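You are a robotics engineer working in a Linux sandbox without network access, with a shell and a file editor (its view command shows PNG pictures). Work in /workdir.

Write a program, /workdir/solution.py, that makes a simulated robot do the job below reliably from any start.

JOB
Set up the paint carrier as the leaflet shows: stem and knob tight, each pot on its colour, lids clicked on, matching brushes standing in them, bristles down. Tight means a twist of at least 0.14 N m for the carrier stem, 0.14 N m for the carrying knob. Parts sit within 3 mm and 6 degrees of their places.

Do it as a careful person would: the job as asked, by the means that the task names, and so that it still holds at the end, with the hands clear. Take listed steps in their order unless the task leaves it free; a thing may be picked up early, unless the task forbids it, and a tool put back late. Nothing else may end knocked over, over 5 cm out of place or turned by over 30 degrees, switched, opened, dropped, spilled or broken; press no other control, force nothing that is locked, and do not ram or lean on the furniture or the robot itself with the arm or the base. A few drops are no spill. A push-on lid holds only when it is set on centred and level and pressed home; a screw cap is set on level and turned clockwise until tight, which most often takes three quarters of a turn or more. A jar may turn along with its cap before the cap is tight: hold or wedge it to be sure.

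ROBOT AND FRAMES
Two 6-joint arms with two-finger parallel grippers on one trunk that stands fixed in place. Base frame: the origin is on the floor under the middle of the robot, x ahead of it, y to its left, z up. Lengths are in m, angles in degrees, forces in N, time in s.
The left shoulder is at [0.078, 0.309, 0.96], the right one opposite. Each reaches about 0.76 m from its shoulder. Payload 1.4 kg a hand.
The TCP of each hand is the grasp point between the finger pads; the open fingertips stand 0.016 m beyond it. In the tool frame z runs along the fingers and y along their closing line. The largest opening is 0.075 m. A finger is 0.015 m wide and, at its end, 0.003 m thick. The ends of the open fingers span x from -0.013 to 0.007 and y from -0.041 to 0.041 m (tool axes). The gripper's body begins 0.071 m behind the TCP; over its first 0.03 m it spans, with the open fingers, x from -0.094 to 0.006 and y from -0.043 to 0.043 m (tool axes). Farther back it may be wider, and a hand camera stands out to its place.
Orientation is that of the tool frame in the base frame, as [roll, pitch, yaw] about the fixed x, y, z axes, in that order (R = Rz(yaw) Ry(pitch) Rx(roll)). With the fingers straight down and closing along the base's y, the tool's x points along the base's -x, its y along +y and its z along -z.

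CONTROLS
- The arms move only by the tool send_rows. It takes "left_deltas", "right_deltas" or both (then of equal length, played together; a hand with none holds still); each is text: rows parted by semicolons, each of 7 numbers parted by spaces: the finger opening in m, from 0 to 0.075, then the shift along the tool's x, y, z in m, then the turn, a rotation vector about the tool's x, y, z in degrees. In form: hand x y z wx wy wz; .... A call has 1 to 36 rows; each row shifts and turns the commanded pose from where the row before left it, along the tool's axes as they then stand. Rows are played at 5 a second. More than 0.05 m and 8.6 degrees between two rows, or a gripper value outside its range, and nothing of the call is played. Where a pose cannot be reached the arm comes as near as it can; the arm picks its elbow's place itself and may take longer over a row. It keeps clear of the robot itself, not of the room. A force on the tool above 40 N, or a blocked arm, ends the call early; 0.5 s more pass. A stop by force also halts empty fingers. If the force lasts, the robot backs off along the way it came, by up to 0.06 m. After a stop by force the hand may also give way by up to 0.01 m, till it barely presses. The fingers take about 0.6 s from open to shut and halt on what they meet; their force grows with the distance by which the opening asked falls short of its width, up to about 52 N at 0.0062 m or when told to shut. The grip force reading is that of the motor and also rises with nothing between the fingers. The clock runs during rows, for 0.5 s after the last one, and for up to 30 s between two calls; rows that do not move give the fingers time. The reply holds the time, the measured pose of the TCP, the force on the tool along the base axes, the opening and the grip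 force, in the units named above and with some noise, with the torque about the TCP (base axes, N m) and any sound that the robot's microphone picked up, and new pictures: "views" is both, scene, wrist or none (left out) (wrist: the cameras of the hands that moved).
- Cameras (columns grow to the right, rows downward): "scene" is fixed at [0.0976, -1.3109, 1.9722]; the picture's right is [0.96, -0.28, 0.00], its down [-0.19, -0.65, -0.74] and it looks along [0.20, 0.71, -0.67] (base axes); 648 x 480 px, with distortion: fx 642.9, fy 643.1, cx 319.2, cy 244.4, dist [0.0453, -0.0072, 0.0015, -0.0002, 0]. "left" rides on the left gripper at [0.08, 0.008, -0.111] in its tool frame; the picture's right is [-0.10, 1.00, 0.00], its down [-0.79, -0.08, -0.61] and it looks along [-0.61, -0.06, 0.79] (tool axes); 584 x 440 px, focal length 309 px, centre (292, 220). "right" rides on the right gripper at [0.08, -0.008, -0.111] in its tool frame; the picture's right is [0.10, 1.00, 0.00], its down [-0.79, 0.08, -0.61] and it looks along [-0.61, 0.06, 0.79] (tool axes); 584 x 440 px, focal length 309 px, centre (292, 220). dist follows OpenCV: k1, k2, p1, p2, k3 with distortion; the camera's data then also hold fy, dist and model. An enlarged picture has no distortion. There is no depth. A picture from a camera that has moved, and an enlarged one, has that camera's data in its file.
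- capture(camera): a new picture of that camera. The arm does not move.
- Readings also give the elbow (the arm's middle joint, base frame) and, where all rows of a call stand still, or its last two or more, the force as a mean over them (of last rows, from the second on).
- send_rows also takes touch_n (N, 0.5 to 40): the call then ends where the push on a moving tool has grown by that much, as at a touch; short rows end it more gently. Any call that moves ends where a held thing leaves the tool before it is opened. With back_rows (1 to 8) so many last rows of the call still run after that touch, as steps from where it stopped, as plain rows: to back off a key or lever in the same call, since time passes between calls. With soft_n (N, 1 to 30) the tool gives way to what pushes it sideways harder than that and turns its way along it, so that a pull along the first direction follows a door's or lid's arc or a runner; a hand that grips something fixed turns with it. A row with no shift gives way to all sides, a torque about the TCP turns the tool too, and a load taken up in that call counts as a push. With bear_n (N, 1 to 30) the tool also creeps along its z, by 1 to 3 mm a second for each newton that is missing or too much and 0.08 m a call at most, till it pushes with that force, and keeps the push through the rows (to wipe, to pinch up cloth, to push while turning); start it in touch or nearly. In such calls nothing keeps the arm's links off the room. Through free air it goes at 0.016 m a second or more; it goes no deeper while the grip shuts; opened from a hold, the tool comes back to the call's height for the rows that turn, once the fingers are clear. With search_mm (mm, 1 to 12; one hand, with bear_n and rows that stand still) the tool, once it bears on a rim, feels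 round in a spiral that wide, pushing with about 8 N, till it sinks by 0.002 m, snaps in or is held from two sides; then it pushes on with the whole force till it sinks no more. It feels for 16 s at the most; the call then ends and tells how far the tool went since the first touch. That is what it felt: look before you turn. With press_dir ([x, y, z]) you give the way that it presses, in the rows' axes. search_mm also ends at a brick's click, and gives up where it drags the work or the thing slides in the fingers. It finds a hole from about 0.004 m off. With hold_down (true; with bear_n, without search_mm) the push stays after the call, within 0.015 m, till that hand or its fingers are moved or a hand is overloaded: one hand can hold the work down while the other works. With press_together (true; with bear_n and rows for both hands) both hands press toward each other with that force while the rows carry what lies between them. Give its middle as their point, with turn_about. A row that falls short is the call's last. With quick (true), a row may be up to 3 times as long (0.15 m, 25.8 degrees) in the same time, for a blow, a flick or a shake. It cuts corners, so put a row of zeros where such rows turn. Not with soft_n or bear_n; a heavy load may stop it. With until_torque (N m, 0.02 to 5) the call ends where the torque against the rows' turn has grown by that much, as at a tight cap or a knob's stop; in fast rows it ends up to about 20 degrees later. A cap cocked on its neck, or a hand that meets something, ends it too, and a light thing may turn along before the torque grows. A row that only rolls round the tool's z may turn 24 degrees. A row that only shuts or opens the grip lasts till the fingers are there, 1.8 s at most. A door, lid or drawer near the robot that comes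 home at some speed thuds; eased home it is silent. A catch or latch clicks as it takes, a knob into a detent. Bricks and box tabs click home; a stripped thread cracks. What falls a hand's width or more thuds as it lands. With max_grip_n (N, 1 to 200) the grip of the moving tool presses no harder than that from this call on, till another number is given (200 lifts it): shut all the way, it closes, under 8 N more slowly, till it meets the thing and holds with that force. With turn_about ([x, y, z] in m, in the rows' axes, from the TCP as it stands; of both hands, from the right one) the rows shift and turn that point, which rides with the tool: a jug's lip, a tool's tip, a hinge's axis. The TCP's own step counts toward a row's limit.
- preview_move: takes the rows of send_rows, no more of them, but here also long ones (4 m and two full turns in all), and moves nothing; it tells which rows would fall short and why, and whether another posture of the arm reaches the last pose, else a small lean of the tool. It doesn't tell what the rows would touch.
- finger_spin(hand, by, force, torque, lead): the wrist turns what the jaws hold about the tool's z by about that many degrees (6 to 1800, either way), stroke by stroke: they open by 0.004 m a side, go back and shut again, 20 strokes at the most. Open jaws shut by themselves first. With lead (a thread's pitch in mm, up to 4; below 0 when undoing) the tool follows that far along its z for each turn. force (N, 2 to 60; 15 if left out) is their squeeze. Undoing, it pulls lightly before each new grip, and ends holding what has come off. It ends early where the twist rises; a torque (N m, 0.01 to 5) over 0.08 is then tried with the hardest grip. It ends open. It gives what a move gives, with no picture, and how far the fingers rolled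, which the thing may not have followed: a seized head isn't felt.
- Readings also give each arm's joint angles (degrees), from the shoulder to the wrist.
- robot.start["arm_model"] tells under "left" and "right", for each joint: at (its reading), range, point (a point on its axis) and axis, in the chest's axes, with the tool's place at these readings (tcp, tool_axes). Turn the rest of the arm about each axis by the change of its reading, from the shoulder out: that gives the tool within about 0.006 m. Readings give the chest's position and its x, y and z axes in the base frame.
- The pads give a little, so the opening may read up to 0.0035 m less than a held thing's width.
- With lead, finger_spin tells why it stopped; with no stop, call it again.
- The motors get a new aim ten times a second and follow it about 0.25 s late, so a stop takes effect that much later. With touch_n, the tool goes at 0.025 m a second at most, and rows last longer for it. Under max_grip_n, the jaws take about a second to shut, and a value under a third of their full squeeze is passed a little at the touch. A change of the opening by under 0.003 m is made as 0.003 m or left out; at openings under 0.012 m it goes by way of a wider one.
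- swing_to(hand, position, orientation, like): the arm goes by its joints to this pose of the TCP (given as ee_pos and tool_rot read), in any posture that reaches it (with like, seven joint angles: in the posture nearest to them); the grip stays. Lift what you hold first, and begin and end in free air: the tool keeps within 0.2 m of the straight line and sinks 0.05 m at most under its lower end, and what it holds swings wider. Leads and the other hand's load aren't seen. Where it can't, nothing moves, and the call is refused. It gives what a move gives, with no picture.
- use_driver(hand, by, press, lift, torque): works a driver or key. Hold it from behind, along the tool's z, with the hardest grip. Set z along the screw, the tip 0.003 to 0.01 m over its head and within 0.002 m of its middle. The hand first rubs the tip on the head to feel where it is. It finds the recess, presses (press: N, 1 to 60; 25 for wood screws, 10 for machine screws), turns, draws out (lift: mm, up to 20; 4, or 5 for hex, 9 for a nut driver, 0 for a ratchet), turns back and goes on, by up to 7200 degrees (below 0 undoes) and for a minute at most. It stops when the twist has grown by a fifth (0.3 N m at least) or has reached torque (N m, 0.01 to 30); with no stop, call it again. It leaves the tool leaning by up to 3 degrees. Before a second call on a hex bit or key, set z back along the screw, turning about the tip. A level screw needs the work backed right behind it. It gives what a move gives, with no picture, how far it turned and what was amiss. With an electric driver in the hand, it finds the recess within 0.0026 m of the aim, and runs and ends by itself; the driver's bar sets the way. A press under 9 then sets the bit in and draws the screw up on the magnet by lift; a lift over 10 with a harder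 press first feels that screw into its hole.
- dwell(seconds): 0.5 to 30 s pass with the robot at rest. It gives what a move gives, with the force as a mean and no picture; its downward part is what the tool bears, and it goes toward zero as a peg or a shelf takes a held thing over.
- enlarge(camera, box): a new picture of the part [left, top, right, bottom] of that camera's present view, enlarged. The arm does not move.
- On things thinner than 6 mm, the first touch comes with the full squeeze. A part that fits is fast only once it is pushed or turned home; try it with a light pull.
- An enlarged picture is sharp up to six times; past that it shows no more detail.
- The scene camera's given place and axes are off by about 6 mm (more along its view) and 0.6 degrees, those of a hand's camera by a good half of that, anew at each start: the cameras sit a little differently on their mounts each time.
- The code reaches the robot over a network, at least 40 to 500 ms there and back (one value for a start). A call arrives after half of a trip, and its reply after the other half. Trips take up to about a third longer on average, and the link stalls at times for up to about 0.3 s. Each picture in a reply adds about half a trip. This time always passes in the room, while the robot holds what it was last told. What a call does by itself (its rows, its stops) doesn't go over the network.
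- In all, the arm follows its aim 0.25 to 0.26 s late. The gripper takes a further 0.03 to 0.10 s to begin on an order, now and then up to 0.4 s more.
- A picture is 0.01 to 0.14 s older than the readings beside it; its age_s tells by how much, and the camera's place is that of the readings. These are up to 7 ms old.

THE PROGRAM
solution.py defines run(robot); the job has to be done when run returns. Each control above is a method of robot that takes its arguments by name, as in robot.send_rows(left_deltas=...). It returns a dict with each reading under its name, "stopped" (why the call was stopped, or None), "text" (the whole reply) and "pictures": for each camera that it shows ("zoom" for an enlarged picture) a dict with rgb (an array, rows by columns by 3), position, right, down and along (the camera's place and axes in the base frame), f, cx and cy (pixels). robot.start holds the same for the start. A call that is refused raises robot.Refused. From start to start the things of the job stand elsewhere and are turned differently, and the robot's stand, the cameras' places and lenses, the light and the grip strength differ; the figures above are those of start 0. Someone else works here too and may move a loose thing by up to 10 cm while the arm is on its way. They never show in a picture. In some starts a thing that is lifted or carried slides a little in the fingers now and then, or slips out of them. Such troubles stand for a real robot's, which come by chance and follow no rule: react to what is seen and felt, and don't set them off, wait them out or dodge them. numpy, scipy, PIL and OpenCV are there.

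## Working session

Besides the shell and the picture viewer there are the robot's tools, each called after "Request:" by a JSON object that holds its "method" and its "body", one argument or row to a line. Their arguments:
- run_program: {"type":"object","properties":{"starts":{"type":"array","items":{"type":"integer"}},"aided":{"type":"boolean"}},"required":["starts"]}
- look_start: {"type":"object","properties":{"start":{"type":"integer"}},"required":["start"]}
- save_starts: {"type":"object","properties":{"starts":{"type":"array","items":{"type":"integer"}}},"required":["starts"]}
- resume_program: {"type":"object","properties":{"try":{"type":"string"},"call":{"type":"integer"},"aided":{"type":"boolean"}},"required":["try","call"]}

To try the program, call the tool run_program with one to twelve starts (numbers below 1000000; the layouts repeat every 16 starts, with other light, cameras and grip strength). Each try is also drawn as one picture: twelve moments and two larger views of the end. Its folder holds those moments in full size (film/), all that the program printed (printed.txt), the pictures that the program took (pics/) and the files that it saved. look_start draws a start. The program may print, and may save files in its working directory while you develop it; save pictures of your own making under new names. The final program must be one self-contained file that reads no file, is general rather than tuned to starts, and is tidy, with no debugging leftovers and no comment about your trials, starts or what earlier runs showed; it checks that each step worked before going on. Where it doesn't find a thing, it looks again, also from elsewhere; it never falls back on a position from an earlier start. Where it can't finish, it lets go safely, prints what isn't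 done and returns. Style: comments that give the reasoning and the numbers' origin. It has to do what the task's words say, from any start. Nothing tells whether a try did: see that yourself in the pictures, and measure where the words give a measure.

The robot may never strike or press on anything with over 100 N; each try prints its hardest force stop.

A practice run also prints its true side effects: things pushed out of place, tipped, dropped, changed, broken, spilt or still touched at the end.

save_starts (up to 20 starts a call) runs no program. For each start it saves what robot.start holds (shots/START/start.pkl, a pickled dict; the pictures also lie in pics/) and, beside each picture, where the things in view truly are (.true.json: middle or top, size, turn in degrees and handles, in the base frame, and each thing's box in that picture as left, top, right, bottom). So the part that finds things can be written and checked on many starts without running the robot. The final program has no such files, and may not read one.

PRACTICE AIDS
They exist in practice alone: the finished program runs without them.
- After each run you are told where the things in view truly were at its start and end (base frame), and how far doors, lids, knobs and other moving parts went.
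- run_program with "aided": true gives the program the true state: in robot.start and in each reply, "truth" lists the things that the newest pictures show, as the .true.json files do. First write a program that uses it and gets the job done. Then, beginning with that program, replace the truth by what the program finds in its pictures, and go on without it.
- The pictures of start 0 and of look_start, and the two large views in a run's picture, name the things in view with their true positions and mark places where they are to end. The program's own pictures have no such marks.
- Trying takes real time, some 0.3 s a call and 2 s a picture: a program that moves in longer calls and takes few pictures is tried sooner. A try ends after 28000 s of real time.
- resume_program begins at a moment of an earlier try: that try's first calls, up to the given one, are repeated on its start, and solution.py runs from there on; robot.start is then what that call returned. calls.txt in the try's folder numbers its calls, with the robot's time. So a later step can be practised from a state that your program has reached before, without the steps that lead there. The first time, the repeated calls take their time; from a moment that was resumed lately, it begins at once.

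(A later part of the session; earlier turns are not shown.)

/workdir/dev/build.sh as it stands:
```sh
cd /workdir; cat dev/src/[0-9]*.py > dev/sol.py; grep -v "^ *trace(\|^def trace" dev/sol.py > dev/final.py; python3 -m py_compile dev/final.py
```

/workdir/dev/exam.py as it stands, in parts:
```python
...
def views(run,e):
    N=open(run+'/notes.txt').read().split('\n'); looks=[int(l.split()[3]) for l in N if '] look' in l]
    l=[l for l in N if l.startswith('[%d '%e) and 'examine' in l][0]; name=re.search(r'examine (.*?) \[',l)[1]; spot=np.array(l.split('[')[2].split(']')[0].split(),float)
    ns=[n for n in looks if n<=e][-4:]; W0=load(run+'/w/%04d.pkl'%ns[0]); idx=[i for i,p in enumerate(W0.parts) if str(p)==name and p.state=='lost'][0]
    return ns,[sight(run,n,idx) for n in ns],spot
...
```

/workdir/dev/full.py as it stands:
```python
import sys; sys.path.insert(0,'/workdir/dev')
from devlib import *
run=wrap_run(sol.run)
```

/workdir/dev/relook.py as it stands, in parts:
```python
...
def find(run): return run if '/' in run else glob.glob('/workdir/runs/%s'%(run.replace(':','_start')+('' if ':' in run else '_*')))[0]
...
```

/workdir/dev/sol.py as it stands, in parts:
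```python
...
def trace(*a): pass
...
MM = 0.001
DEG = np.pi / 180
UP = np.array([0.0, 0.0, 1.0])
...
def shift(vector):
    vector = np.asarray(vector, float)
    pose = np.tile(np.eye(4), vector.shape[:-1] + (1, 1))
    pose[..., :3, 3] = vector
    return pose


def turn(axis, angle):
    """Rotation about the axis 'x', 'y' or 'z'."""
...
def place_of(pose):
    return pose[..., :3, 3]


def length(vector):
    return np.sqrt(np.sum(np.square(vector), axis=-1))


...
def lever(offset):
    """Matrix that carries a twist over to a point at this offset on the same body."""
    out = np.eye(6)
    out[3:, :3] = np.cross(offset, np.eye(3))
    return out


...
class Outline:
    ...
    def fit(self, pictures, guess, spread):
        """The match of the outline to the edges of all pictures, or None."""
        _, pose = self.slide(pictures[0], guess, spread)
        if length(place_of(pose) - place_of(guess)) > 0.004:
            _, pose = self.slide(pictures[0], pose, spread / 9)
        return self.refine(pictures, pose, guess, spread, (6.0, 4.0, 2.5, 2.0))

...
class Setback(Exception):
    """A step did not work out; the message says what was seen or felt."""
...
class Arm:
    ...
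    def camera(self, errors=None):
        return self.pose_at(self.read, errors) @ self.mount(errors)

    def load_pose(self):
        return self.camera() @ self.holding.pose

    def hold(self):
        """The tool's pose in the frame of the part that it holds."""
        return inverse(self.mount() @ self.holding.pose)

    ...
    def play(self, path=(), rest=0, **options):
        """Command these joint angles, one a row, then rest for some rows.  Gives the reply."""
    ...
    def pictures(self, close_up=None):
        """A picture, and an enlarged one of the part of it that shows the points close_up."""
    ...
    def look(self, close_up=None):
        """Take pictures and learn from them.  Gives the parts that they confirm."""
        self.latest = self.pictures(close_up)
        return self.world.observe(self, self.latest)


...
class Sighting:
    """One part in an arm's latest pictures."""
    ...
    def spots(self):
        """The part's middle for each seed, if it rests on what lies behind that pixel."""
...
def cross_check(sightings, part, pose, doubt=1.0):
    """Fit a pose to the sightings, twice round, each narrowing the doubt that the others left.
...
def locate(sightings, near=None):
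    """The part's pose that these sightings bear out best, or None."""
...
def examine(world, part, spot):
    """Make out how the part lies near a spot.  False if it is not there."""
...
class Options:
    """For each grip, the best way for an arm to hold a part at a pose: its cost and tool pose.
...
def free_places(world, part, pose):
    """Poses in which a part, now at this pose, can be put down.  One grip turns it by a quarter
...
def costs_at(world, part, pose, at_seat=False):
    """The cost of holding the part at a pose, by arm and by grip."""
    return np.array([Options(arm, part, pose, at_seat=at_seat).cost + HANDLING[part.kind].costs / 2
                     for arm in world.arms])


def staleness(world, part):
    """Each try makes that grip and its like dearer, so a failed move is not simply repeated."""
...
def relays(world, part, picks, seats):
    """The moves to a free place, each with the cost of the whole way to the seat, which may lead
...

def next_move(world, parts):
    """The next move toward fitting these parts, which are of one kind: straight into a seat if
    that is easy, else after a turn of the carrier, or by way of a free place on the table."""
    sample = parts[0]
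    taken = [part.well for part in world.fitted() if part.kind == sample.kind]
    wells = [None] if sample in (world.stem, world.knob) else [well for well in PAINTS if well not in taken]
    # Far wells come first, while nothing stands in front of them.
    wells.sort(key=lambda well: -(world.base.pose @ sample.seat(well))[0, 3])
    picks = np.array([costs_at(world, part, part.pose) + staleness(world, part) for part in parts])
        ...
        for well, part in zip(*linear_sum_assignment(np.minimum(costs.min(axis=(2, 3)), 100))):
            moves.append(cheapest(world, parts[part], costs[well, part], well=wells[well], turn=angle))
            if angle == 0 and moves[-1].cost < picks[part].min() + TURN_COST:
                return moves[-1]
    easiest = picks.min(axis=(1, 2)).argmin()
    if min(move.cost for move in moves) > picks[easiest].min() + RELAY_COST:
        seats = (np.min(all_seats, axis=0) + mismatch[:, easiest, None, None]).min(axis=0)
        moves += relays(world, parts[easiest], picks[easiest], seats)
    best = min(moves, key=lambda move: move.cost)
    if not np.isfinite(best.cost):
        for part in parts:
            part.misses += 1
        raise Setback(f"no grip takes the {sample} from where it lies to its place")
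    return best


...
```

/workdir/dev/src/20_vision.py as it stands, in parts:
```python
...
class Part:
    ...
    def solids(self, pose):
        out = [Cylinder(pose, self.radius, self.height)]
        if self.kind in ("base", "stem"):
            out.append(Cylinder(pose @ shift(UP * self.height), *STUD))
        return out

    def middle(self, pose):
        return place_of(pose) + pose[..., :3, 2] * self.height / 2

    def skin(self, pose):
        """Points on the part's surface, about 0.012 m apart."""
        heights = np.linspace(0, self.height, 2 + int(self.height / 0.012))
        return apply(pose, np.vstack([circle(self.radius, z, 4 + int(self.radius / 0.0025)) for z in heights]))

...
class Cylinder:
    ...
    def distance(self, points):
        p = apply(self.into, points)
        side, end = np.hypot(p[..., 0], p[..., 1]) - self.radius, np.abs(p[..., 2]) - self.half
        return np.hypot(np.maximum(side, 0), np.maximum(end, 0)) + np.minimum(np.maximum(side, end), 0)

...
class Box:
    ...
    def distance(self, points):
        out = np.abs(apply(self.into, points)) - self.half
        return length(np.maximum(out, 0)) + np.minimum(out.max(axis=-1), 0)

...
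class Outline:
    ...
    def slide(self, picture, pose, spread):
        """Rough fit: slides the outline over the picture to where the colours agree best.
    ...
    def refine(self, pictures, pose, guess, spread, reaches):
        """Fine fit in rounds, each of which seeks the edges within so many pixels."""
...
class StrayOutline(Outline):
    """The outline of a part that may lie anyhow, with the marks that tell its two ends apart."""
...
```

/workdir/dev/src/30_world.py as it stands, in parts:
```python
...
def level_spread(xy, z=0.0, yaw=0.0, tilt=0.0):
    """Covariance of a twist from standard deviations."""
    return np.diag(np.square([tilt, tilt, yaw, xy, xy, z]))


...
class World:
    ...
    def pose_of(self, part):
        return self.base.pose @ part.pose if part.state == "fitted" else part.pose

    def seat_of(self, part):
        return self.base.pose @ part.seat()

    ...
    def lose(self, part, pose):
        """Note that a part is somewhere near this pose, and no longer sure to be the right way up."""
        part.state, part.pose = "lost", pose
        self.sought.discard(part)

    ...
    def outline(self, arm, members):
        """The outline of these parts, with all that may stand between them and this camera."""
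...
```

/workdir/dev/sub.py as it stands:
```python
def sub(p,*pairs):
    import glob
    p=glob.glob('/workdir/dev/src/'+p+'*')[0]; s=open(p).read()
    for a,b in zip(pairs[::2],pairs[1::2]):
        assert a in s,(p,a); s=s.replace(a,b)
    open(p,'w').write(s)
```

View /tmp/m2.png

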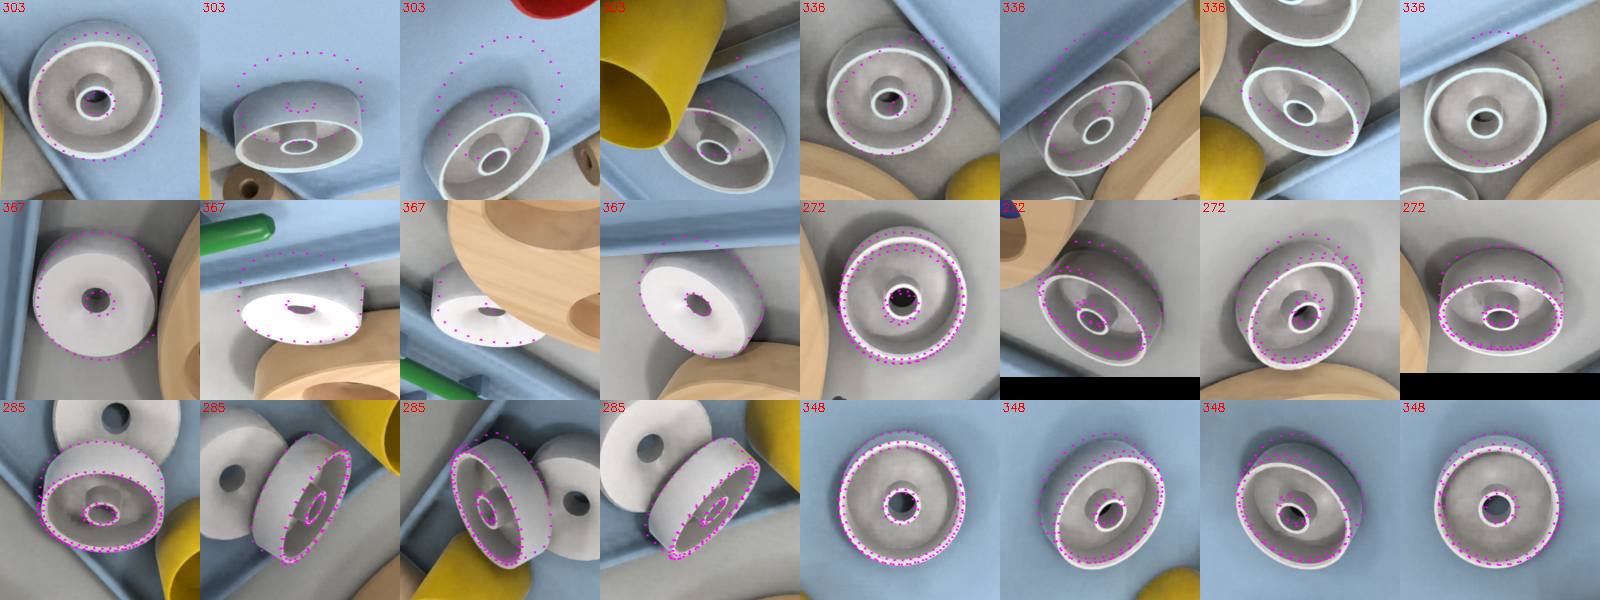

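```bash
cd /workdir; cat > /tmp/a.py <<'E'
import sys,re; sys.path.insert(0,'/workdir/dev')
from exam import *
sol.trace=lambda *a:0
run=find('029:12')
for e,mid,inv in ((367,[527,-252,8],0),(272,[414,-24,8],1),(303,[564,76,12],1),(336,[459,11,8],1)):
    ns,S,spot=views(run,e); p=S[0].part
    pose=shift(np.array(mid)*MM)@turn('x',np.pi*inv)@shift(-p.height/2*UP); print(e,'spots',[[(q/MM).round().tolist() for q in s.spots() if length(q-spot)<.04] for s in S])
    for s in S:
        g=inverse(s.camera)@pose; sp=level_spread(.005,.005,.05,.05); ag,sl=s.outline.slide(s.pictures[0],g,sp); m=s.outline.fit(s.pictures,g,sp); m2=s.outline.refine(s.pictures,g,g,sp,(3,2.5,2))
        f=lambda T:(p.middle(s.camera@T)/MM).round(1)
        print('   slide %.2f'%ag,f(sl),'fit %.2f'%m.support,f(m.pose),'refine %.2f'%m2.support,f(m2.pose),'base z',s.world.base.pose[2,3].round(4))
E
python3 /tmp/a.py
```

```text
367 spots [[[527.0, -254.0, 9.0], [506.0, -279.0, 10.0]], [[537.0, -236.0, 6.0]], [[540.0, -274.0, 6.0]], [[534.0, -247.0, 7.0]]]
   slide 0.61 [ 526.3 -252.1    7.5] fit 0.94 [ 526.4 -253.3    5.1] refine 0.67 [ 528.8 -252.1    3.3] base z 0.0
   slide 0.70 [ 526.1 -250.8    9. ] fit 0.75 [ 530.7 -244.5    3.1] refine 0.75 [ 529.9 -246.     4. ] base z 0.0
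   slide 0.62 [ 526.6 -251.7    6.8] fit 0.98 [ 527.5 -255.4    6.2] refine 0.97 [ 527.6 -255.4    6.2] base z 0.0
   slide 0.65 [ 525.3 -251.     6.9] fit 0.85 [ 527.7 -250.3    5.1] refine 0.85 [ 527.4 -250.5    5.3] base z 0.0
272 spots [[[411.0, -27.0, 13.0], [425.0, -54.0, 10.0]], [[411.0, -41.0, 8.0]], [[428.0, -24.0, 9.0]], [[421.0, -19.0, 6.0]]]
   slide 0.59 [411.7 -26.1   6.8] fit 0.95 [412.4 -25.7   5. ] refine 0.64 [416.5 -21.3  -2.7] base z 0.0
   slide 0.55 [410.5 -23.9   6. ] fit 0.90 [413.4 -22.3   4.7] refine 0.92 [413.5 -22.5   5.4] base z 0.0
   slide 0.57 [410.9 -27.1   5.3] fit 0.86 [416.6 -27.    1.3] refine 0.72 [414.5 -25.4   5.7] base z 0.0
   slide 0.58 [412.2 -25.8   4.6] fit 0.86 [415.7 -23.2   2.8] refine 0.91 [414.1 -24.4   5.7] base z 0.0
303 spots [[[567.0, 70.0, 11.0]], [[586.0, 63.0, 4.0], [547.0, 70.0, 6.0], [601.0, 76.0, 5.0]], [[564.0, 58.0, 7.0], [559.0, 96.0, 8.0], [588.0, 52.0, 7.0]], [[571.0, 86.0, 8.0], [545.0, 61.0, 7.0]]]
   slide 0.56 [560.3  75.8   9.8] fit 0.70 [565.2  72.7   3. ] refine 0.80 [564.2  74.6   8.7] base z 0.0
   slide 0.55 [562.2  75.7   8.5] fit 0.87 [565.8  73.9   9.1] refine 0.86 [565.   74.4  10.5] base z 0.0
   slide 0.57 [560.7  76.8  10.2] fit 0.89 [562.1  72.3   8.6] refine 0.78 [562.3  79.   14.1] base z 0.0
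   slide 0.56 [560.9  76.8   8.8] fit 0.84 [567.3  79.7   5.9] refine 0.91 [564.5  77.4   9.7] base z 0.0
336 spots [[[464.0, 19.0, 11.0]], [[457.0, 4.0, 6.0], [460.0, 33.0, 7.0], [478.0, 8.0, 8.0]], [[470.0, 18.0, 6.0], [436.0, 40.0, 8.0], [455.0, -17.0, 7.0], [471.0, 42.0, 7.0]], []]
   slide 0.57 [455.8  13.8   4.9] fit 0.83 [460.8  11.5  -1.4] refine 0.52 [462.7   8.5   1.5] base z 0.0
   slide 0.57 [457.3  13.9   3.7] fit 0.80 [457.7  11.    3.9] refine 0.70 [458.1   7.    3. ] base z 0.0
   slide 0.59 [456.1  15.2   6. ] fit 0.85 [462.   16.4   3.4] refine 0.63 [458.6  12.2   7.6] base z 0.0Traceback (most recent call last):
  File "/tmp/a.py", line 11, in <module>
    print('   slide %.2f'%ag,f(sl),'fit %.2f'%m.support,f(m.pose),'refine %.2f'%m2.support,f(m2.pose),'base z',s.world.base.pose[2,3].round(4))
                                              ^^^^^^^^^
AttributeError: 'NoneType' object has no attribute 'support'
```

```bash
cd /workdir; python3 - <<'E'
import sys,re; sys.path.insert(0,'/workdir/dev')
from sub import sub
sub('62','''                trace("plain", dark / light)
                points += match.count * (0.5 if dark > 0.85 * light else -0.5)
''','''                points += match.count * (1.0 if dark > 0.7 * light else -0.3)
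''','''        slid = sorted((self.outline.slide(self.pictures[0], into @ pose, level_spread(size / 5)) for pose in poses),
                      key=lambda item: -item[0])
        return [self.camera @ pose for agreement, pose in slid[:4] if agreement > 0.33]
''','''        slid = [self.outline.slide(self.pictures[0], into @ pose, level_spread(size / 5)) for pose in poses]
        # The first and the last stand level, which is the likeliest.
        slid = slid[:1] + slid[-1:] + sorted(slid[1:-1], key=lambda item: -item[0])[:6]
        matches = [self.outline.fit(self.pictures, pose, doubt_about(part, pose, 0.007, 7 * DEG))
                   for agreement, pose in slid if agreement > 0.33]
        matches = sorted((match for match in matches if match and match.support > 0.6), key=self.evidence)
        return [self.camera @ match.pose for match in matches[-3:]]


def doubt_about(part, pose, distance, angle):
    """Covariance of a pose whose doubt is the same in all directions about the part's middle."""
    to_foot = lever(place_of(pose) - part.middle(pose))
    return to_foot @ level_spread(distance, distance, angle, angle) @ to_foot.T
''','''    to_foot = lever(place_of(pose) - part.middle(pose))
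    spread = doubt ** 2 * to_foot @ level_spread(0.012, 0.012, 10 * DEG, 10 * DEG) @ to_foot.T
''','''    spread = doubt_about(part, pose, doubt, doubt * DEG / MM)
''','pose, doubt=1.0)','pose, doubt)','cross_check(order, part, pose)','cross_check(order, part, pose, 0.01)','either, 0.3)','either, 0.004)',
'''            arm.look(spot + corners''','''            arm.play(rest=3)    # the soft arm swings on for about a second
            arm.look(spot + corners''')
sub('65','world.pose_of(brush), 0.3)','world.pose_of(brush), 0.004)')
sub('../exam','q,.3)','q,.004)')
sub('80','''    part.tried.clear()


def push''','''    part.tried.clear()
    if part.kind == "pot" and part not in world.sought:
        # A well would take a fallen pot upside down, too.
        examine(world, part, part.middle(world.seat_of(part)))


def push''','''def put_down(arm, pose=None):
    """Put the held part down on the table, by default at a free place nearby."""
    part = arm.holding
    if pose is None:
        places = free_places(arm.world, part, arm.load_pose())
        costs = [Options(arm, part, place, arm.hold()[None]).cost[0]
                 + 10 * length(place_of(place) - place_of(arm.load_pose())) for place in places]
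        if not np.isfinite(costs).any():
            raise Setback(f"there is no free place for the {part}")
        pose = places[np.argmin(costs)]
''','''def place_nearby(arm):
    """A free place for the held part."""
    part, pose = arm.holding, arm.load_pose()
    places = free_places(arm.world, part, pose)
    costs = [Options(arm, part, place, arm.hold()[None]).cost[0] + 10 * length(place_of(place - pose))
             for place in places]
    if not np.isfinite(costs).any():
        raise Setback(f"there is no free place for the {part}")
    return places[np.argmin(costs)]


def put_down(arm, pose):
    part = arm.holding
''')
sub('90','''        put_down(arm)
''','''        put_down(arm, place_nearby(arm))
        if part not in arm.world.sought:
            arm.world.lose(part, part.pose)
''')
sub('62','''    part.state = "lost"
    world.sought.discard(part)
''','''    world.lose(part, shift(spot - part.height / 2 * UP))
''','''        if part in arm.look() and part in world.sought:
            return
        pose = None if part is world.base else locate([Sighting(arm, part)])
        if pose is not None and examine(world, part, part.middle(pose)):
            return
''','''        if part in arm.look():
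            return
        pose = None if part is world.base else locate([Sighting(arm, part)])
        if pose is not None and examine(world, part, part.middle(pose)):
            return
''','''        self.outline = arm.world.outline(arm, [(part, np.eye(4))])
''','''        members = [(part, np.eye(4))]
        self.outline = StrayOutline(members, arm.world.outline(arm, members).in_the_way)
''','''    part.searches += 1
''','''    part.searches += 1
    if part not in world.sought:
        part.state = "lost"
''')
E
sh dev/build.sh; (timeout 570 python3 dev/exam.py 029:11 168 228 029:2 160 195 029:12 239 208 111 029:6 128 029:11 99 029:2 128 029:12 142 > /tmp/s1.txt) & timeout 570 python3 dev/exam.py 029:12 303 336 367 272 029:6 285 348 318; wait; cat /tmp/s1.txt
```

```text
303 lid [564.  74.   8.] [-0.02  0.01 -1.  ] [array([1134.,    4.]), array([346.,   4.])] []
336 lid [460.  14.   4.] [-0.02  0.02 -1.  ] [array([962.,   3.]), array([320.,   2.])] []
367 lid [ 528. -251.    5.] [-0.01  0.01  1.  ] [array([552.,   4.]), array([-65.,   0.])] []
272 lid [415. -24.   2.] [-0.02 -0.01 -1.  ] [array([1486.,    4.]), array([56.,  1.])] []
285 lid [354.  77.  22.] [-0.34  0.4  -0.85] [array([1428.,    4.]), array([530.,   4.])] []
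348 lid [379. 182.   9.] [ 0.01 -0.05 -1.  ] [array([1674.,    4.]), array([310.,   2.])] []
318 lid [340.   5.  17.] [-0.13 -0.46  0.88] [array([642.,   4.]), array([310.,   1.])] []
168 red pot [461. 116.  23.] [-0.95 -0.31 -0.  ] [array([1166.,    4.]), array([517.,   4.])] []
228 green pot [607.  33.  46.] [0.73 0.69 0.04] [array([714.,   2.]), array([398.,   4.])] []
160 red pot [521.  67.  23.] [-0.19 -0.98  0.  ] [array([726.,   4.]), array([647.,   4.])] []
195 yellow pot [543. -73.  51.] [ 1.   -0.08  0.  ] [array([1410.,    3.]), array([846.,   4.])] []
239 green pot [534. -66.  46.] [-0.13 -0.81  0.57] [array([812.,   4.]), array([223.,   4.])] []
208 yellow pot [534.  25.  35.] [-0.01 -0.47  0.88] [array([1086.,    4.]), array([581.,   4.])] []
111 stem [644.  19.  16.] [ 0.98 -0.19 -0.01] [array([546.,   4.]), array([318.,   3.])] []
128 stem [453.  97.  19.] [0.07 1.   0.01] [array([483.,   4.]), array([371.,   4.])] []
99 stem [566. 257.  19.] [-0.99 -0.12  0.01] [array([142.,   2.]), array([144.,   2.])] []
128 knob [ 503. -287.   24.] [-0.24 -0.42  0.87] [array([458.,   4.]), array([248.,   4.])] []
142 knob [ 463. -402.   24.] [-0.5  -0.86 -0.  ] [array([488.,   3.]), array([422.,   3.])] []
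```

```bash
cd /workdir; python3 - <<'E'
import sys,re; sys.path.insert(0,'/workdir/dev')
from sub import sub
sub('90','''def next_move(''','''def clearings(world, part):
    """The moves that take the nearest loose neighbour well away from a part that it hems in."""
    gaps = {other: other.solids(other.pose)[0].distance(part.skin(part.pose)).min()
            for other in world.parts if other.state == "loose" and other not in (part, world.base)}
    neighbour = min(gaps, key=gaps.get, default=None)
    if neighbour is None or gaps[neighbour] > 0.04:
        return []
    picks = costs_at(world, neighbour, neighbour.pose) + staleness(world, neighbour)
    return [move for move in relays(world, neighbour, picks, np.zeros(picks.shape))
            if length(neighbour.middle(move.relay) - part.middle(part.pose)) > 0.13]


def next_move(''','''    best = min(moves, key=lambda move: move.cost)
''','''    if not np.isfinite([move.cost for move in moves]).any():
        moves += clearings(world, parts[easiest])
    best = min(moves, key=lambda move: move.cost)
''')
E
sh dev/build.sh; cp dev/full.py solution.py
```

```text
(no output)
```

Request:
{"method": "run_program", "body": {
  "starts": [101,6,11,10,40,19]
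}}

```text
start 101: the program ran to its end; ended at 5033 s after 2063 calls; force stops 0; side effects: none; picture: runs/030_start101/film.png
truly, at the start (base frame, m): carrier base middle [0.467, 0.005, 0.761], turned -73.0 degrees; red pot middle [0.68, 0.429, 0.767], turned 14.0 degrees; red stubby brush middle [0.519, -0.282, 0.756], turned -96.0 degrees; yellow pot middle [0.44, 0.204, 0.771], turned -90.0 degrees; yellow stubby brush middle [0.509, -0.378, 0.756], turned -96.0 degrees; green pot middle [0.528, 0.305, 0.771], turned -178.0 degrees; green stubby brush middle [0.524, -0.234, 0.756], turned -96.0 degrees; blue pot middle [0.44, 0.376, 0.771], turned -90.0 degrees; blue stubby brush middle [0.514, -0.33, 0.756], turned -96.0 degrees; purple pot middle [0.725, 0.256, 0.767], turned -80.0 degrees; purple stubby brush middle [0.504, -0.425, 0.756], turned -96.0 degrees; funnel lid middle [0.335, 0.376, 0.752], turned 90.0 degrees; funnel lid middle [0.335, 0.29, 0.752], turned 90.0 degrees; funnel lid middle [0.335, 0.204, 0.752], turned 90.0 degrees; funnel lid middle [0.363, -0.228, 0.752], turned 84.0 degrees; funnel lid middle [0.34, -0.332, 0.752], turned -2.0 degrees
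truly, at the end (base frame, m): carrier base middle [0.463, 0.016, 0.761], turned 68.0 degrees; red pot middle [0.398, 0.0, 0.779], turned 55.0 degrees; red stubby brush middle [0.398, 0.001, 0.824], turned 166.0 degrees; yellow pot middle [0.458, -0.051, 0.779], turned -10.0 degrees; yellow stubby brush middle [0.458, -0.051, 0.824], turned 154.0 degrees; green pot middle [0.525, -0.011, 0.782], turned -148.0 degrees; green stubby brush middle [0.52, -0.019, 0.825], turned -170.0 degrees; blue pot middle [0.507, 0.069, 0.779], turned 5.0 degrees; blue stubby brush middle [0.508, 0.069, 0.824], turned 24.0 degrees; purple pot middle [0.428, 0.074, 0.779], turned 54.0 degrees; purple stubby brush middle [0.427, 0.074, 0.824], turned 25.0 degrees; funnel lid middle [0.398, 0.0, 0.801], turned -53.0 degrees; funnel lid middle [0.524, -0.014, 0.804], turned -111.0 degrees; funnel lid middle [0.458, -0.051, 0.801], turned -35.0 degrees; funnel lid middle [0.428, 0.074, 0.801], turned -121.0 degrees; funnel lid middle [0.507, 0.069, 0.801], turned -115.0 degrees
Setback: a straight move lies outside the left arm's range
Setback: the green brush does not stand straight in its pot
Setback: the green brush is nowhere to be seen
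Setback: the green brush is nowhere to be seen
Setback: the green brush is nowhere to be seen
Setback: the green brush is nowhere to be seen
Setback: the green brush is nowhere to be seen
Setback: the green brush is nowhere to be seen
Setback: the green brush is nowhere to be seen
Setback: the green brush is nowhere to be seen
Setback: the green brush is nowhere to be seen
Setback: the green brush is nowhere to be seen
Setback: the green brush is nowhere to be seen
Setback: the green brush is nowhere to be seen
Setback: the green brush is nowhere to be seen
Setback: the green brush is nowhere to be seen
Setback: the green brush is nowhere to be seen
Setback: the green brush is nowhere to be seen
Setback: the green brush is nowhere to be seen
Setback: the green brush is nowhere to be seen
Setback: the green brush is nowhere to be seen
Not done: green brush

start 6: the program ran to its end; ended at 1664 s after 977 calls; force stops 0; side effects: none; picture: runs/030_start6/film.png
truly, at the start (base frame, m): carrier base middle [0.387, -0.114, 0.761], turned -161.0 degrees; red pot middle [0.545, 0.276, 0.771], turned -90.0 degrees; red stubby brush middle [0.502, -0.361, 0.756], turned -86.0 degrees; yellow pot middle [0.44, 0.104, 0.771], turned -90.0 degrees; yellow stubby brush middle [0.508, -0.457, 0.756], turned -86.0 degrees; green pot middle [0.56, 0.093, 0.771], turned -61.0 degrees; green stubby brush middle [0.498, -0.313, 0.756], turned -86.0 degrees; blue pot middle [0.44, 0.276, 0.771], turned -90.0 degrees; blue stubby brush middle [0.505, -0.409, 0.756], turned -86.0 degrees; purple pot middle [0.729, 0.158, 0.767], turned 137.0 degrees; purple stubby brush middle [0.511, -0.505, 0.756], turned -86.0 degrees; funnel lid middle [0.335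, 0.276, 0.752], turned 90.0 degrees; funnel lid middle [0.335, 0.19, 0.752], turned 90.0 degrees; funnel lid middle [0.335, 0.104, 0.752], turned 90.0 degrees; funnel lid middle [0.338, -0.334, 0.752], turned 94.0 degrees; funnel lid middle [0.325, -0.443, 0.752], turned -10.0 degrees
truly, at the end (base frame, m): carrier base middle [0.382, -0.117, 0.761], turned 0.0 degrees; red pot middle [0.383, -0.186, 0.779], turned 10.0 degrees; red stubby brush middle [0.383, -0.186, 0.824], turned 151.0 degrees; yellow pot middle [0.447, -0.138, 0.779], turned -45.0 degrees; yellow stubby brush middle [0.447, -0.138, 0.824], turned -169.0 degrees; green pot middle [0.422, -0.062, 0.779], turned 99.0 degrees; green stubby brush middle [0.422, -0.062, 0.824], turned 10.0 degrees; blue pot middle [0.342, -0.063, 0.779], turned 94.0 degrees; blue stubby brush middle [0.342, -0.063, 0.824], turned 40.0 degrees; purple pot middle [0.317, -0.139, 0.779], turned 126.0 degrees; purple stubby brush middle [0.318, -0.139, 0.824], turned 151.0 degrees; funnel lid middle [0.422, -0.062, 0.801], turned -30.0 degrees; funnel lid middle [0.342, -0.063, 0.801], turned -86.0 degrees; funnel lid middle [0.447, -0.138, 0.801], turned 47.0 degrees; funnel lid middle [0.317, -0.139, 0.801], turned 119.0 degrees; funnel lid middle [0.383, -0.186, 0.801], turned -29.0 degrees
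The carrier is set up.

start 11: the program ran to its end; ended at 1694 s after 954 calls; force stops 0; side effects: none; picture: runs/030_start11/film.png
truly, at the start (base frame, m): carrier base middle [0.498, -0.008, 0.761], turned -105.0 degrees; red pot middle [0.558, 0.402, 0.771], turned 105.0 degrees; red stubby brush middle [0.554, -0.254, 0.756], turned -88.0 degrees; yellow pot middle [0.493, 0.231, 0.771], turned -89.0 degrees; yellow stubby brush middle [0.557, -0.35, 0.756], turned -88.0 degrees; green pot middle [0.562, 0.286, 0.771], turned -159.0 degrees; green stubby brush middle [0.552, -0.207, 0.756], turned -88.0 degrees; blue pot middle [0.489, 0.403, 0.771], turned -89.0 degrees; blue stubby brush middle [0.555, -0.302, 0.756], turned -88.0 degrees; purple pot middle [0.566, 0.21, 0.771], turned 14.0 degrees; purple stubby brush middle [0.559, -0.398, 0.756], turned -88.0 degrees; funnel lid middle [0.384, 0.4, 0.752], turned 91.0 degrees; funnel lid middle [0.386, 0.314, 0.752], turned 91.0 degrees; funnel lid middle [0.388, 0.228, 0.752], turned 91.0 degrees; funnel lid middle [0.391, -0.222, 0.752], turned 92.0 degrees; funnel lid middle [0.394, -0.308, 0.752], turned 92.0 degrees
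truly, at the end (base frame, m): carrier base middle [0.495, 0.022, 0.761], turned -171.0 degrees; red pot middle [0.484, 0.089, 0.779], turned 17.0 degrees; red stubby brush middle [0.485, 0.089, 0.824], turned -20.0 degrees; yellow pot middle [0.428, 0.032, 0.779], turned -133.0 degrees; yellow stubby brush middle [0.428, 0.032, 0.824], turned 110.0 degrees; green pot middle [0.465, -0.039, 0.779], turned -104.0 degrees; green stubby brush middle [0.466, -0.039, 0.824], turned 107.0 degrees; blue pot middle [0.544, -0.026, 0.779], turned 4.0 degrees; blue stubby brush middle [0.543, -0.025, 0.824], turned -169.0 degrees; purple pot middle [0.556, 0.053, 0.779], turned 29.0 degrees; purple stubby brush middle [0.555, 0.054, 0.824], turned -9.0 degrees; funnel lid middle [0.484, 0.089, 0.801], turned -6.0 degrees; funnel lid middle [0.465, -0.039, 0.801], turned 153.0 degrees; funnel lid middle [0.428, 0.032, 0.801], turned 93.0 degrees; funnel lid middle [0.544, -0.026, 0.801], turned -137.0 degrees; funnel lid middle [0.556, 0.053, 0.801], turned -104.0 degrees
The carrier is set up.

start 10: the program ran to its end; ended at 4361 s after 2190 calls; force stops 0; side effects: none; picture: runs/030_start10/film.png
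truly, at the start (base frame, m): carrier base middle [0.489, -0.061, 0.761], turned -176.0 degrees; red pot middle [0.599, 0.336, 0.771], turned -90.0 degrees; red stubby brush middle [0.564, -0.318, 0.756], turned -98.0 degrees; yellow pot middle [0.494, 0.165, 0.771], turned -90.0 degrees; yellow stubby brush middle [0.551, -0.413, 0.756], turned -98.0 degrees; green pot middle [0.554, 0.257, 0.771], turned 24.0 degrees; green stubby brush middle [0.571, -0.271, 0.756], turned -98.0 degrees; blue pot middle [0.494, 0.337, 0.771], turned -90.0 degrees; blue stubby brush middle [0.558, -0.366, 0.756], turned -98.0 degrees; purple pot middle [0.609, 0.179, 0.771], turned -78.0 degrees; purple stubby brush middle [0.545, -0.461, 0.756], turned -98.0 degrees; funnel lid middle [0.389, 0.337, 0.752], turned 90.0 degrees; funnel lid middle [0.389, 0.251, 0.752], turned 90.0 degrees; funnel lid middle [0.389, 0.165, 0.752], turned 90.0 degrees; funnel lid middle [0.41, -0.259, 0.752], turned 82.0 degrees; funnel lid middle [0.376, -0.345, 0.752], turned 96.0 degrees
truly, at the end (base frame, m): carrier base middle [0.481, -0.056, 0.761], turned 74.0 degrees; red pot middle [0.545, -0.076, 0.779], turned 67.0 degrees; red stubby brush middle [0.545, -0.076, 0.824], turned -176.0 degrees; yellow pot middle [0.52, 0.0, 0.779], turned 169.0 degrees; yellow stubby brush middle [0.52, 0.0, 0.824], turned 4.0 degrees; green pot middle [0.44, -0.002, 0.779], turned -66.0 degrees; green stubby brush middle [0.44, -0.002, 0.824], turned -7.0 degrees; blue pot middle [0.417, -0.079, 0.779], turned -79.0 degrees; blue stubby brush middle [0.417, -0.078, 0.824], turned 134.0 degrees; purple pot middle [0.482, -0.124, 0.779], turned 30.0 degrees; purple stubby brush middle [0.483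, -0.123, 0.824], turned 133.0 degrees; funnel lid middle [0.417, -0.079, 0.801], turned -108.0 degrees; funnel lid middle [0.482, -0.124, 0.801], turned -163.0 degrees; funnel lid middle [0.44, -0.002, 0.801], turned 52.0 degrees; funnel lid middle [0.545, -0.076, 0.801], turned 109.0 degrees; funnel lid middle [0.52, 0.0, 0.801], turned -159.0 degrees
Setback: the red brush does not stand straight in its pot
Setback: the red brush is nowhere to be seen
Setback: the red brush is nowhere to be seen
Setback: the red brush is nowhere to be seen
Setback: the red brush is nowhere to be seen
Setback: the red brush is nowhere to be seen
Setback: the red brush is nowhere to be seen
Setback: the red brush is nowhere to be seen
Setback: the red brush is nowhere to be seen
Setback: the red brush is nowhere to be seen
Setback: the red brush is nowhere to be seen
Setback: the red brush is nowhere to be seen
Setback: the red brush is nowhere to be seen
Setback: the red brush is nowhere to be seen
Setback: the red brush is nowhere to be seen
Setback: the red brush is nowhere to be seen
Setback: the red brush is nowhere to be seen
Setback: the red brush is nowhere to be seen
Setback: the red brush is nowhere to be seen
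Setback: the red brush is nowhere to be seen
Not done: red brush

start 40: the program ran to its end; ended at 1822 s after 901 calls; force stops 0; side effects: none; picture: runs/030_start40/film.png
truly, at the start (base frame, m): carrier base middle [0.271, -0.015, 0.761], turned 16.0 degrees; red pot middle [0.422, 0.41, 0.771], turned -86.0 degrees; red stubby brush middle [0.401, -0.262, 0.756], turned -90.0 degrees; yellow pot middle [0.329, 0.232, 0.771], turned -86.0 degrees; yellow stubby brush middle [0.401, -0.358, 0.756], turned -90.0 degrees; green pot middle [0.571, 0.265, 0.767], turned -136.0 degrees; green stubby brush middle [0.401, -0.214, 0.756], turned -90.0 degrees; blue pot middle [0.317, 0.403, 0.771], turned -86.0 degrees; blue stubby brush middle [0.401, -0.31, 0.756], turned -90.0 degrees; purple pot middle [0.553, 0.359, 0.767], turned 120.0 degrees; purple stubby brush middle [0.401, -0.406, 0.756], turned -90.0 degrees; funnel lid middle [0.213, 0.397, 0.752], turned 94.0 degrees; funnel lid middle [0.218, 0.311, 0.752], turned 94.0 degrees; funnel lid middle [0.224, 0.225, 0.752], turned 94.0 degrees; funnel lid middle [0.24, -0.224, 0.752], turned 90.0 degrees; funnel lid middle [0.23, -0.305, 0.752], turned 167.0 degrees
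truly, at the end (base frame, m): carrier base middle [0.26, -0.016, 0.761], turned -122.0 degrees; red pot middle [0.202, 0.019, 0.779], turned 86.0 degrees; red stubby brush middle [0.203, 0.019, 0.824], turned 9.0 degrees; yellow pot middle [0.208, -0.06, 0.779], turned 104.0 degrees; yellow stubby brush middle [0.209, -0.06, 0.824], turned 58.0 degrees; green pot middle [0.285, -0.079, 0.779], turned 137.0 degrees; green stubby brush middle [0.286, -0.078, 0.824], turned 148.0 degrees; blue pot middle [0.327, -0.011, 0.779], turned -165.0 degrees; blue stubby brush middle [0.327, -0.011, 0.824], turned -150.0 degrees; purple pot middle [0.276, 0.05, 0.779], turned 167.0 degrees; purple stubby brush middle [0.276, 0.049, 0.824], turned 19.0 degrees; funnel lid middle [0.208, -0.06, 0.801], turned -77.0 degrees; funnel lid middle [0.276, 0.05, 0.801], turned 178.0 degrees; funnel lid middle [0.202, 0.019, 0.801], turned -131.0 degrees; funnel lid middle [0.327, -0.011, 0.801], turned 85.0 degrees; funnel lid middle [0.285, -0.079, 0.801], turned 103.0 degrees
The carrier is set up.

start 19: the program ran to its end; ended at 2733 s after 1541 calls; force stops 0; side effects: none; picture: runs/030_start19/film.png
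truly, at the start (base frame, m): carrier base middle [0.483, -0.004, 0.761], turned -98.0 degrees; red pot middle [0.599, 0.399, 0.771], turned -124.0 degrees; red stubby brush middle [0.565, -0.281, 0.756], turned -97.0 degrees; yellow pot middle [0.478, 0.213, 0.771], turned -87.0 degrees; yellow stubby brush middle [0.553, -0.376, 0.756], turned -97.0 degrees; green pot middle [0.705, 0.302, 0.767], turned 53.0 degrees; green stubby brush middle [0.571, -0.233, 0.756], turned -97.0 degrees; blue pot middle [0.469, 0.385, 0.771], turned -87.0 degrees; blue stubby brush middle [0.559, -0.329, 0.756], turned -97.0 degrees; purple pot middle [0.593, 0.195, 0.771], turned 79.0 degrees; purple stubby brush middle [0.547, -0.424, 0.756], turned -97.0 degrees; funnel lid middle [0.364, 0.379, 0.752], turned 93.0 degrees; funnel lid middle [0.369, 0.293, 0.752], turned 93.0 degrees; funnel lid middle [0.373, 0.207, 0.752], turned 93.0 degrees; funnel lid middle [0.41, -0.223, 0.752], turned 83.0 degrees; funnel lid middle [0.411, -0.304, 0.752], turned 65.0 degrees
truly, at the end (base frame, m): carrier base middle [0.489, 0.021, 0.761], turned -86.0 degrees; red pot middle [0.421, 0.016, 0.779], turned -131.0 degrees; red stubby brush middle [0.421, 0.016, 0.824], turned 101.0 degrees; yellow pot middle [0.473, -0.045, 0.779], turned 143.0 degrees; yellow stubby brush middle [0.473, -0.045, 0.824], turned 95.0 degrees; green pot middle [0.547, -0.016, 0.779], turned -156.0 degrees; green stubby brush middle [0.548, -0.017, 0.824], turned -177.0 degrees; blue pot middle [0.541, 0.064, 0.779], turned -7.0 degrees; blue stubby brush middle [0.541, 0.064, 0.824], turned -25.0 degrees; purple pot middle [0.464, 0.084, 0.779], turned 26.0 degrees; purple stubby brush middle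 [0.464, 0.084, 0.824], turned -37.0 degrees; funnel lid middle [0.547, -0.016, 0.801], turned -138.0 degrees; funnel lid middle [0.421, 0.016, 0.801], turned 4.0 degrees; funnel lid middle [0.473, -0.045, 0.801], turned -36.0 degrees; funnel lid middle [0.541, 0.064, 0.801], turned -65.0 degrees; funnel lid middle [0.464, 0.084, 0.801], turned -89.0 degrees
Setback: the lid is not seen where it was
Setback: the red brush does not stand straight in its pot
Setback: the red brush does not stand straight in its pot
Setback: the red brush is nowhere to be seen
Setback: the red brush does not stand straight in its pot
Setback: the red brush does not stand straight in its pot
Setback: the yellow brush does not stand straight in its pot
Setback: the yellow brush does not stand straight in its pot
Setback: the yellow brush does not stand straight in its pot
Setback: the yellow brush does not stand straight in its pot
Not done: yellow brush
```

```bash
cd /workdir; ls; ls dev dev/src; wc -l dev/src/*.py; ls runs | tail -12
```

```text
dev
pics
runs
shots
solution.py
start0
dev:
__pycache__
basefit.py
basefit2.py
basefit3.py
body.py
build.sh
calls.py
cmp.py
col.py
devlib.py
ends.py
errfit.py
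errfit2.py
exam.py
final.py
fk1.py
fric.py
full.py
grip.py
hfit.py
ld.py
leaf.py
lib0.py
m.png
m2.png
mont.py
n.sh
offw.py
plat.py
poses.pkl
prof.py
proffit.py
proffit2.py
regress.py
relook.py
sc0.png
sc1.png
sc2.png
sc3.png
sol.py
src
steps.py
stiff.py
stray.py
sub.py
summ.py
t_vis.py
tru.py
wview.py

dev/src:
00_head.py
05_trace.py
10_geometry.py
20_vision.py
30_world.py
35_ground.py
40_arm.py
50_paths.py
60_survey.py
62_strays.py
65_check.py
70_grips.py
80_skills.py
85_screw.py
90_plan.py
     9 dev/src/00_head.py
     1 dev/src/05_trace.py
   240 dev/src/10_geometry.py
   406 dev/src/20_vision.py
   310 dev/src/30_world.py
    89 dev/src/35_ground.py
   208 dev/src/40_arm.py
   137 dev/src/50_paths.py
   101 dev/src/60_survey.py
   164 dev/src/62_strays.py
    64 dev/src/65_check.py
   124 dev/src/70_grips.py
   244 dev/src/80_skills.py
   126 dev/src/85_screw.py
   191 dev/src/90_plan.py
  2414 total
028_start11
028_start6
029_start11
029_start12
029_start2
029_start6
030_start10
030_start101
030_start11
030_start19
030_start40
030_start6
```

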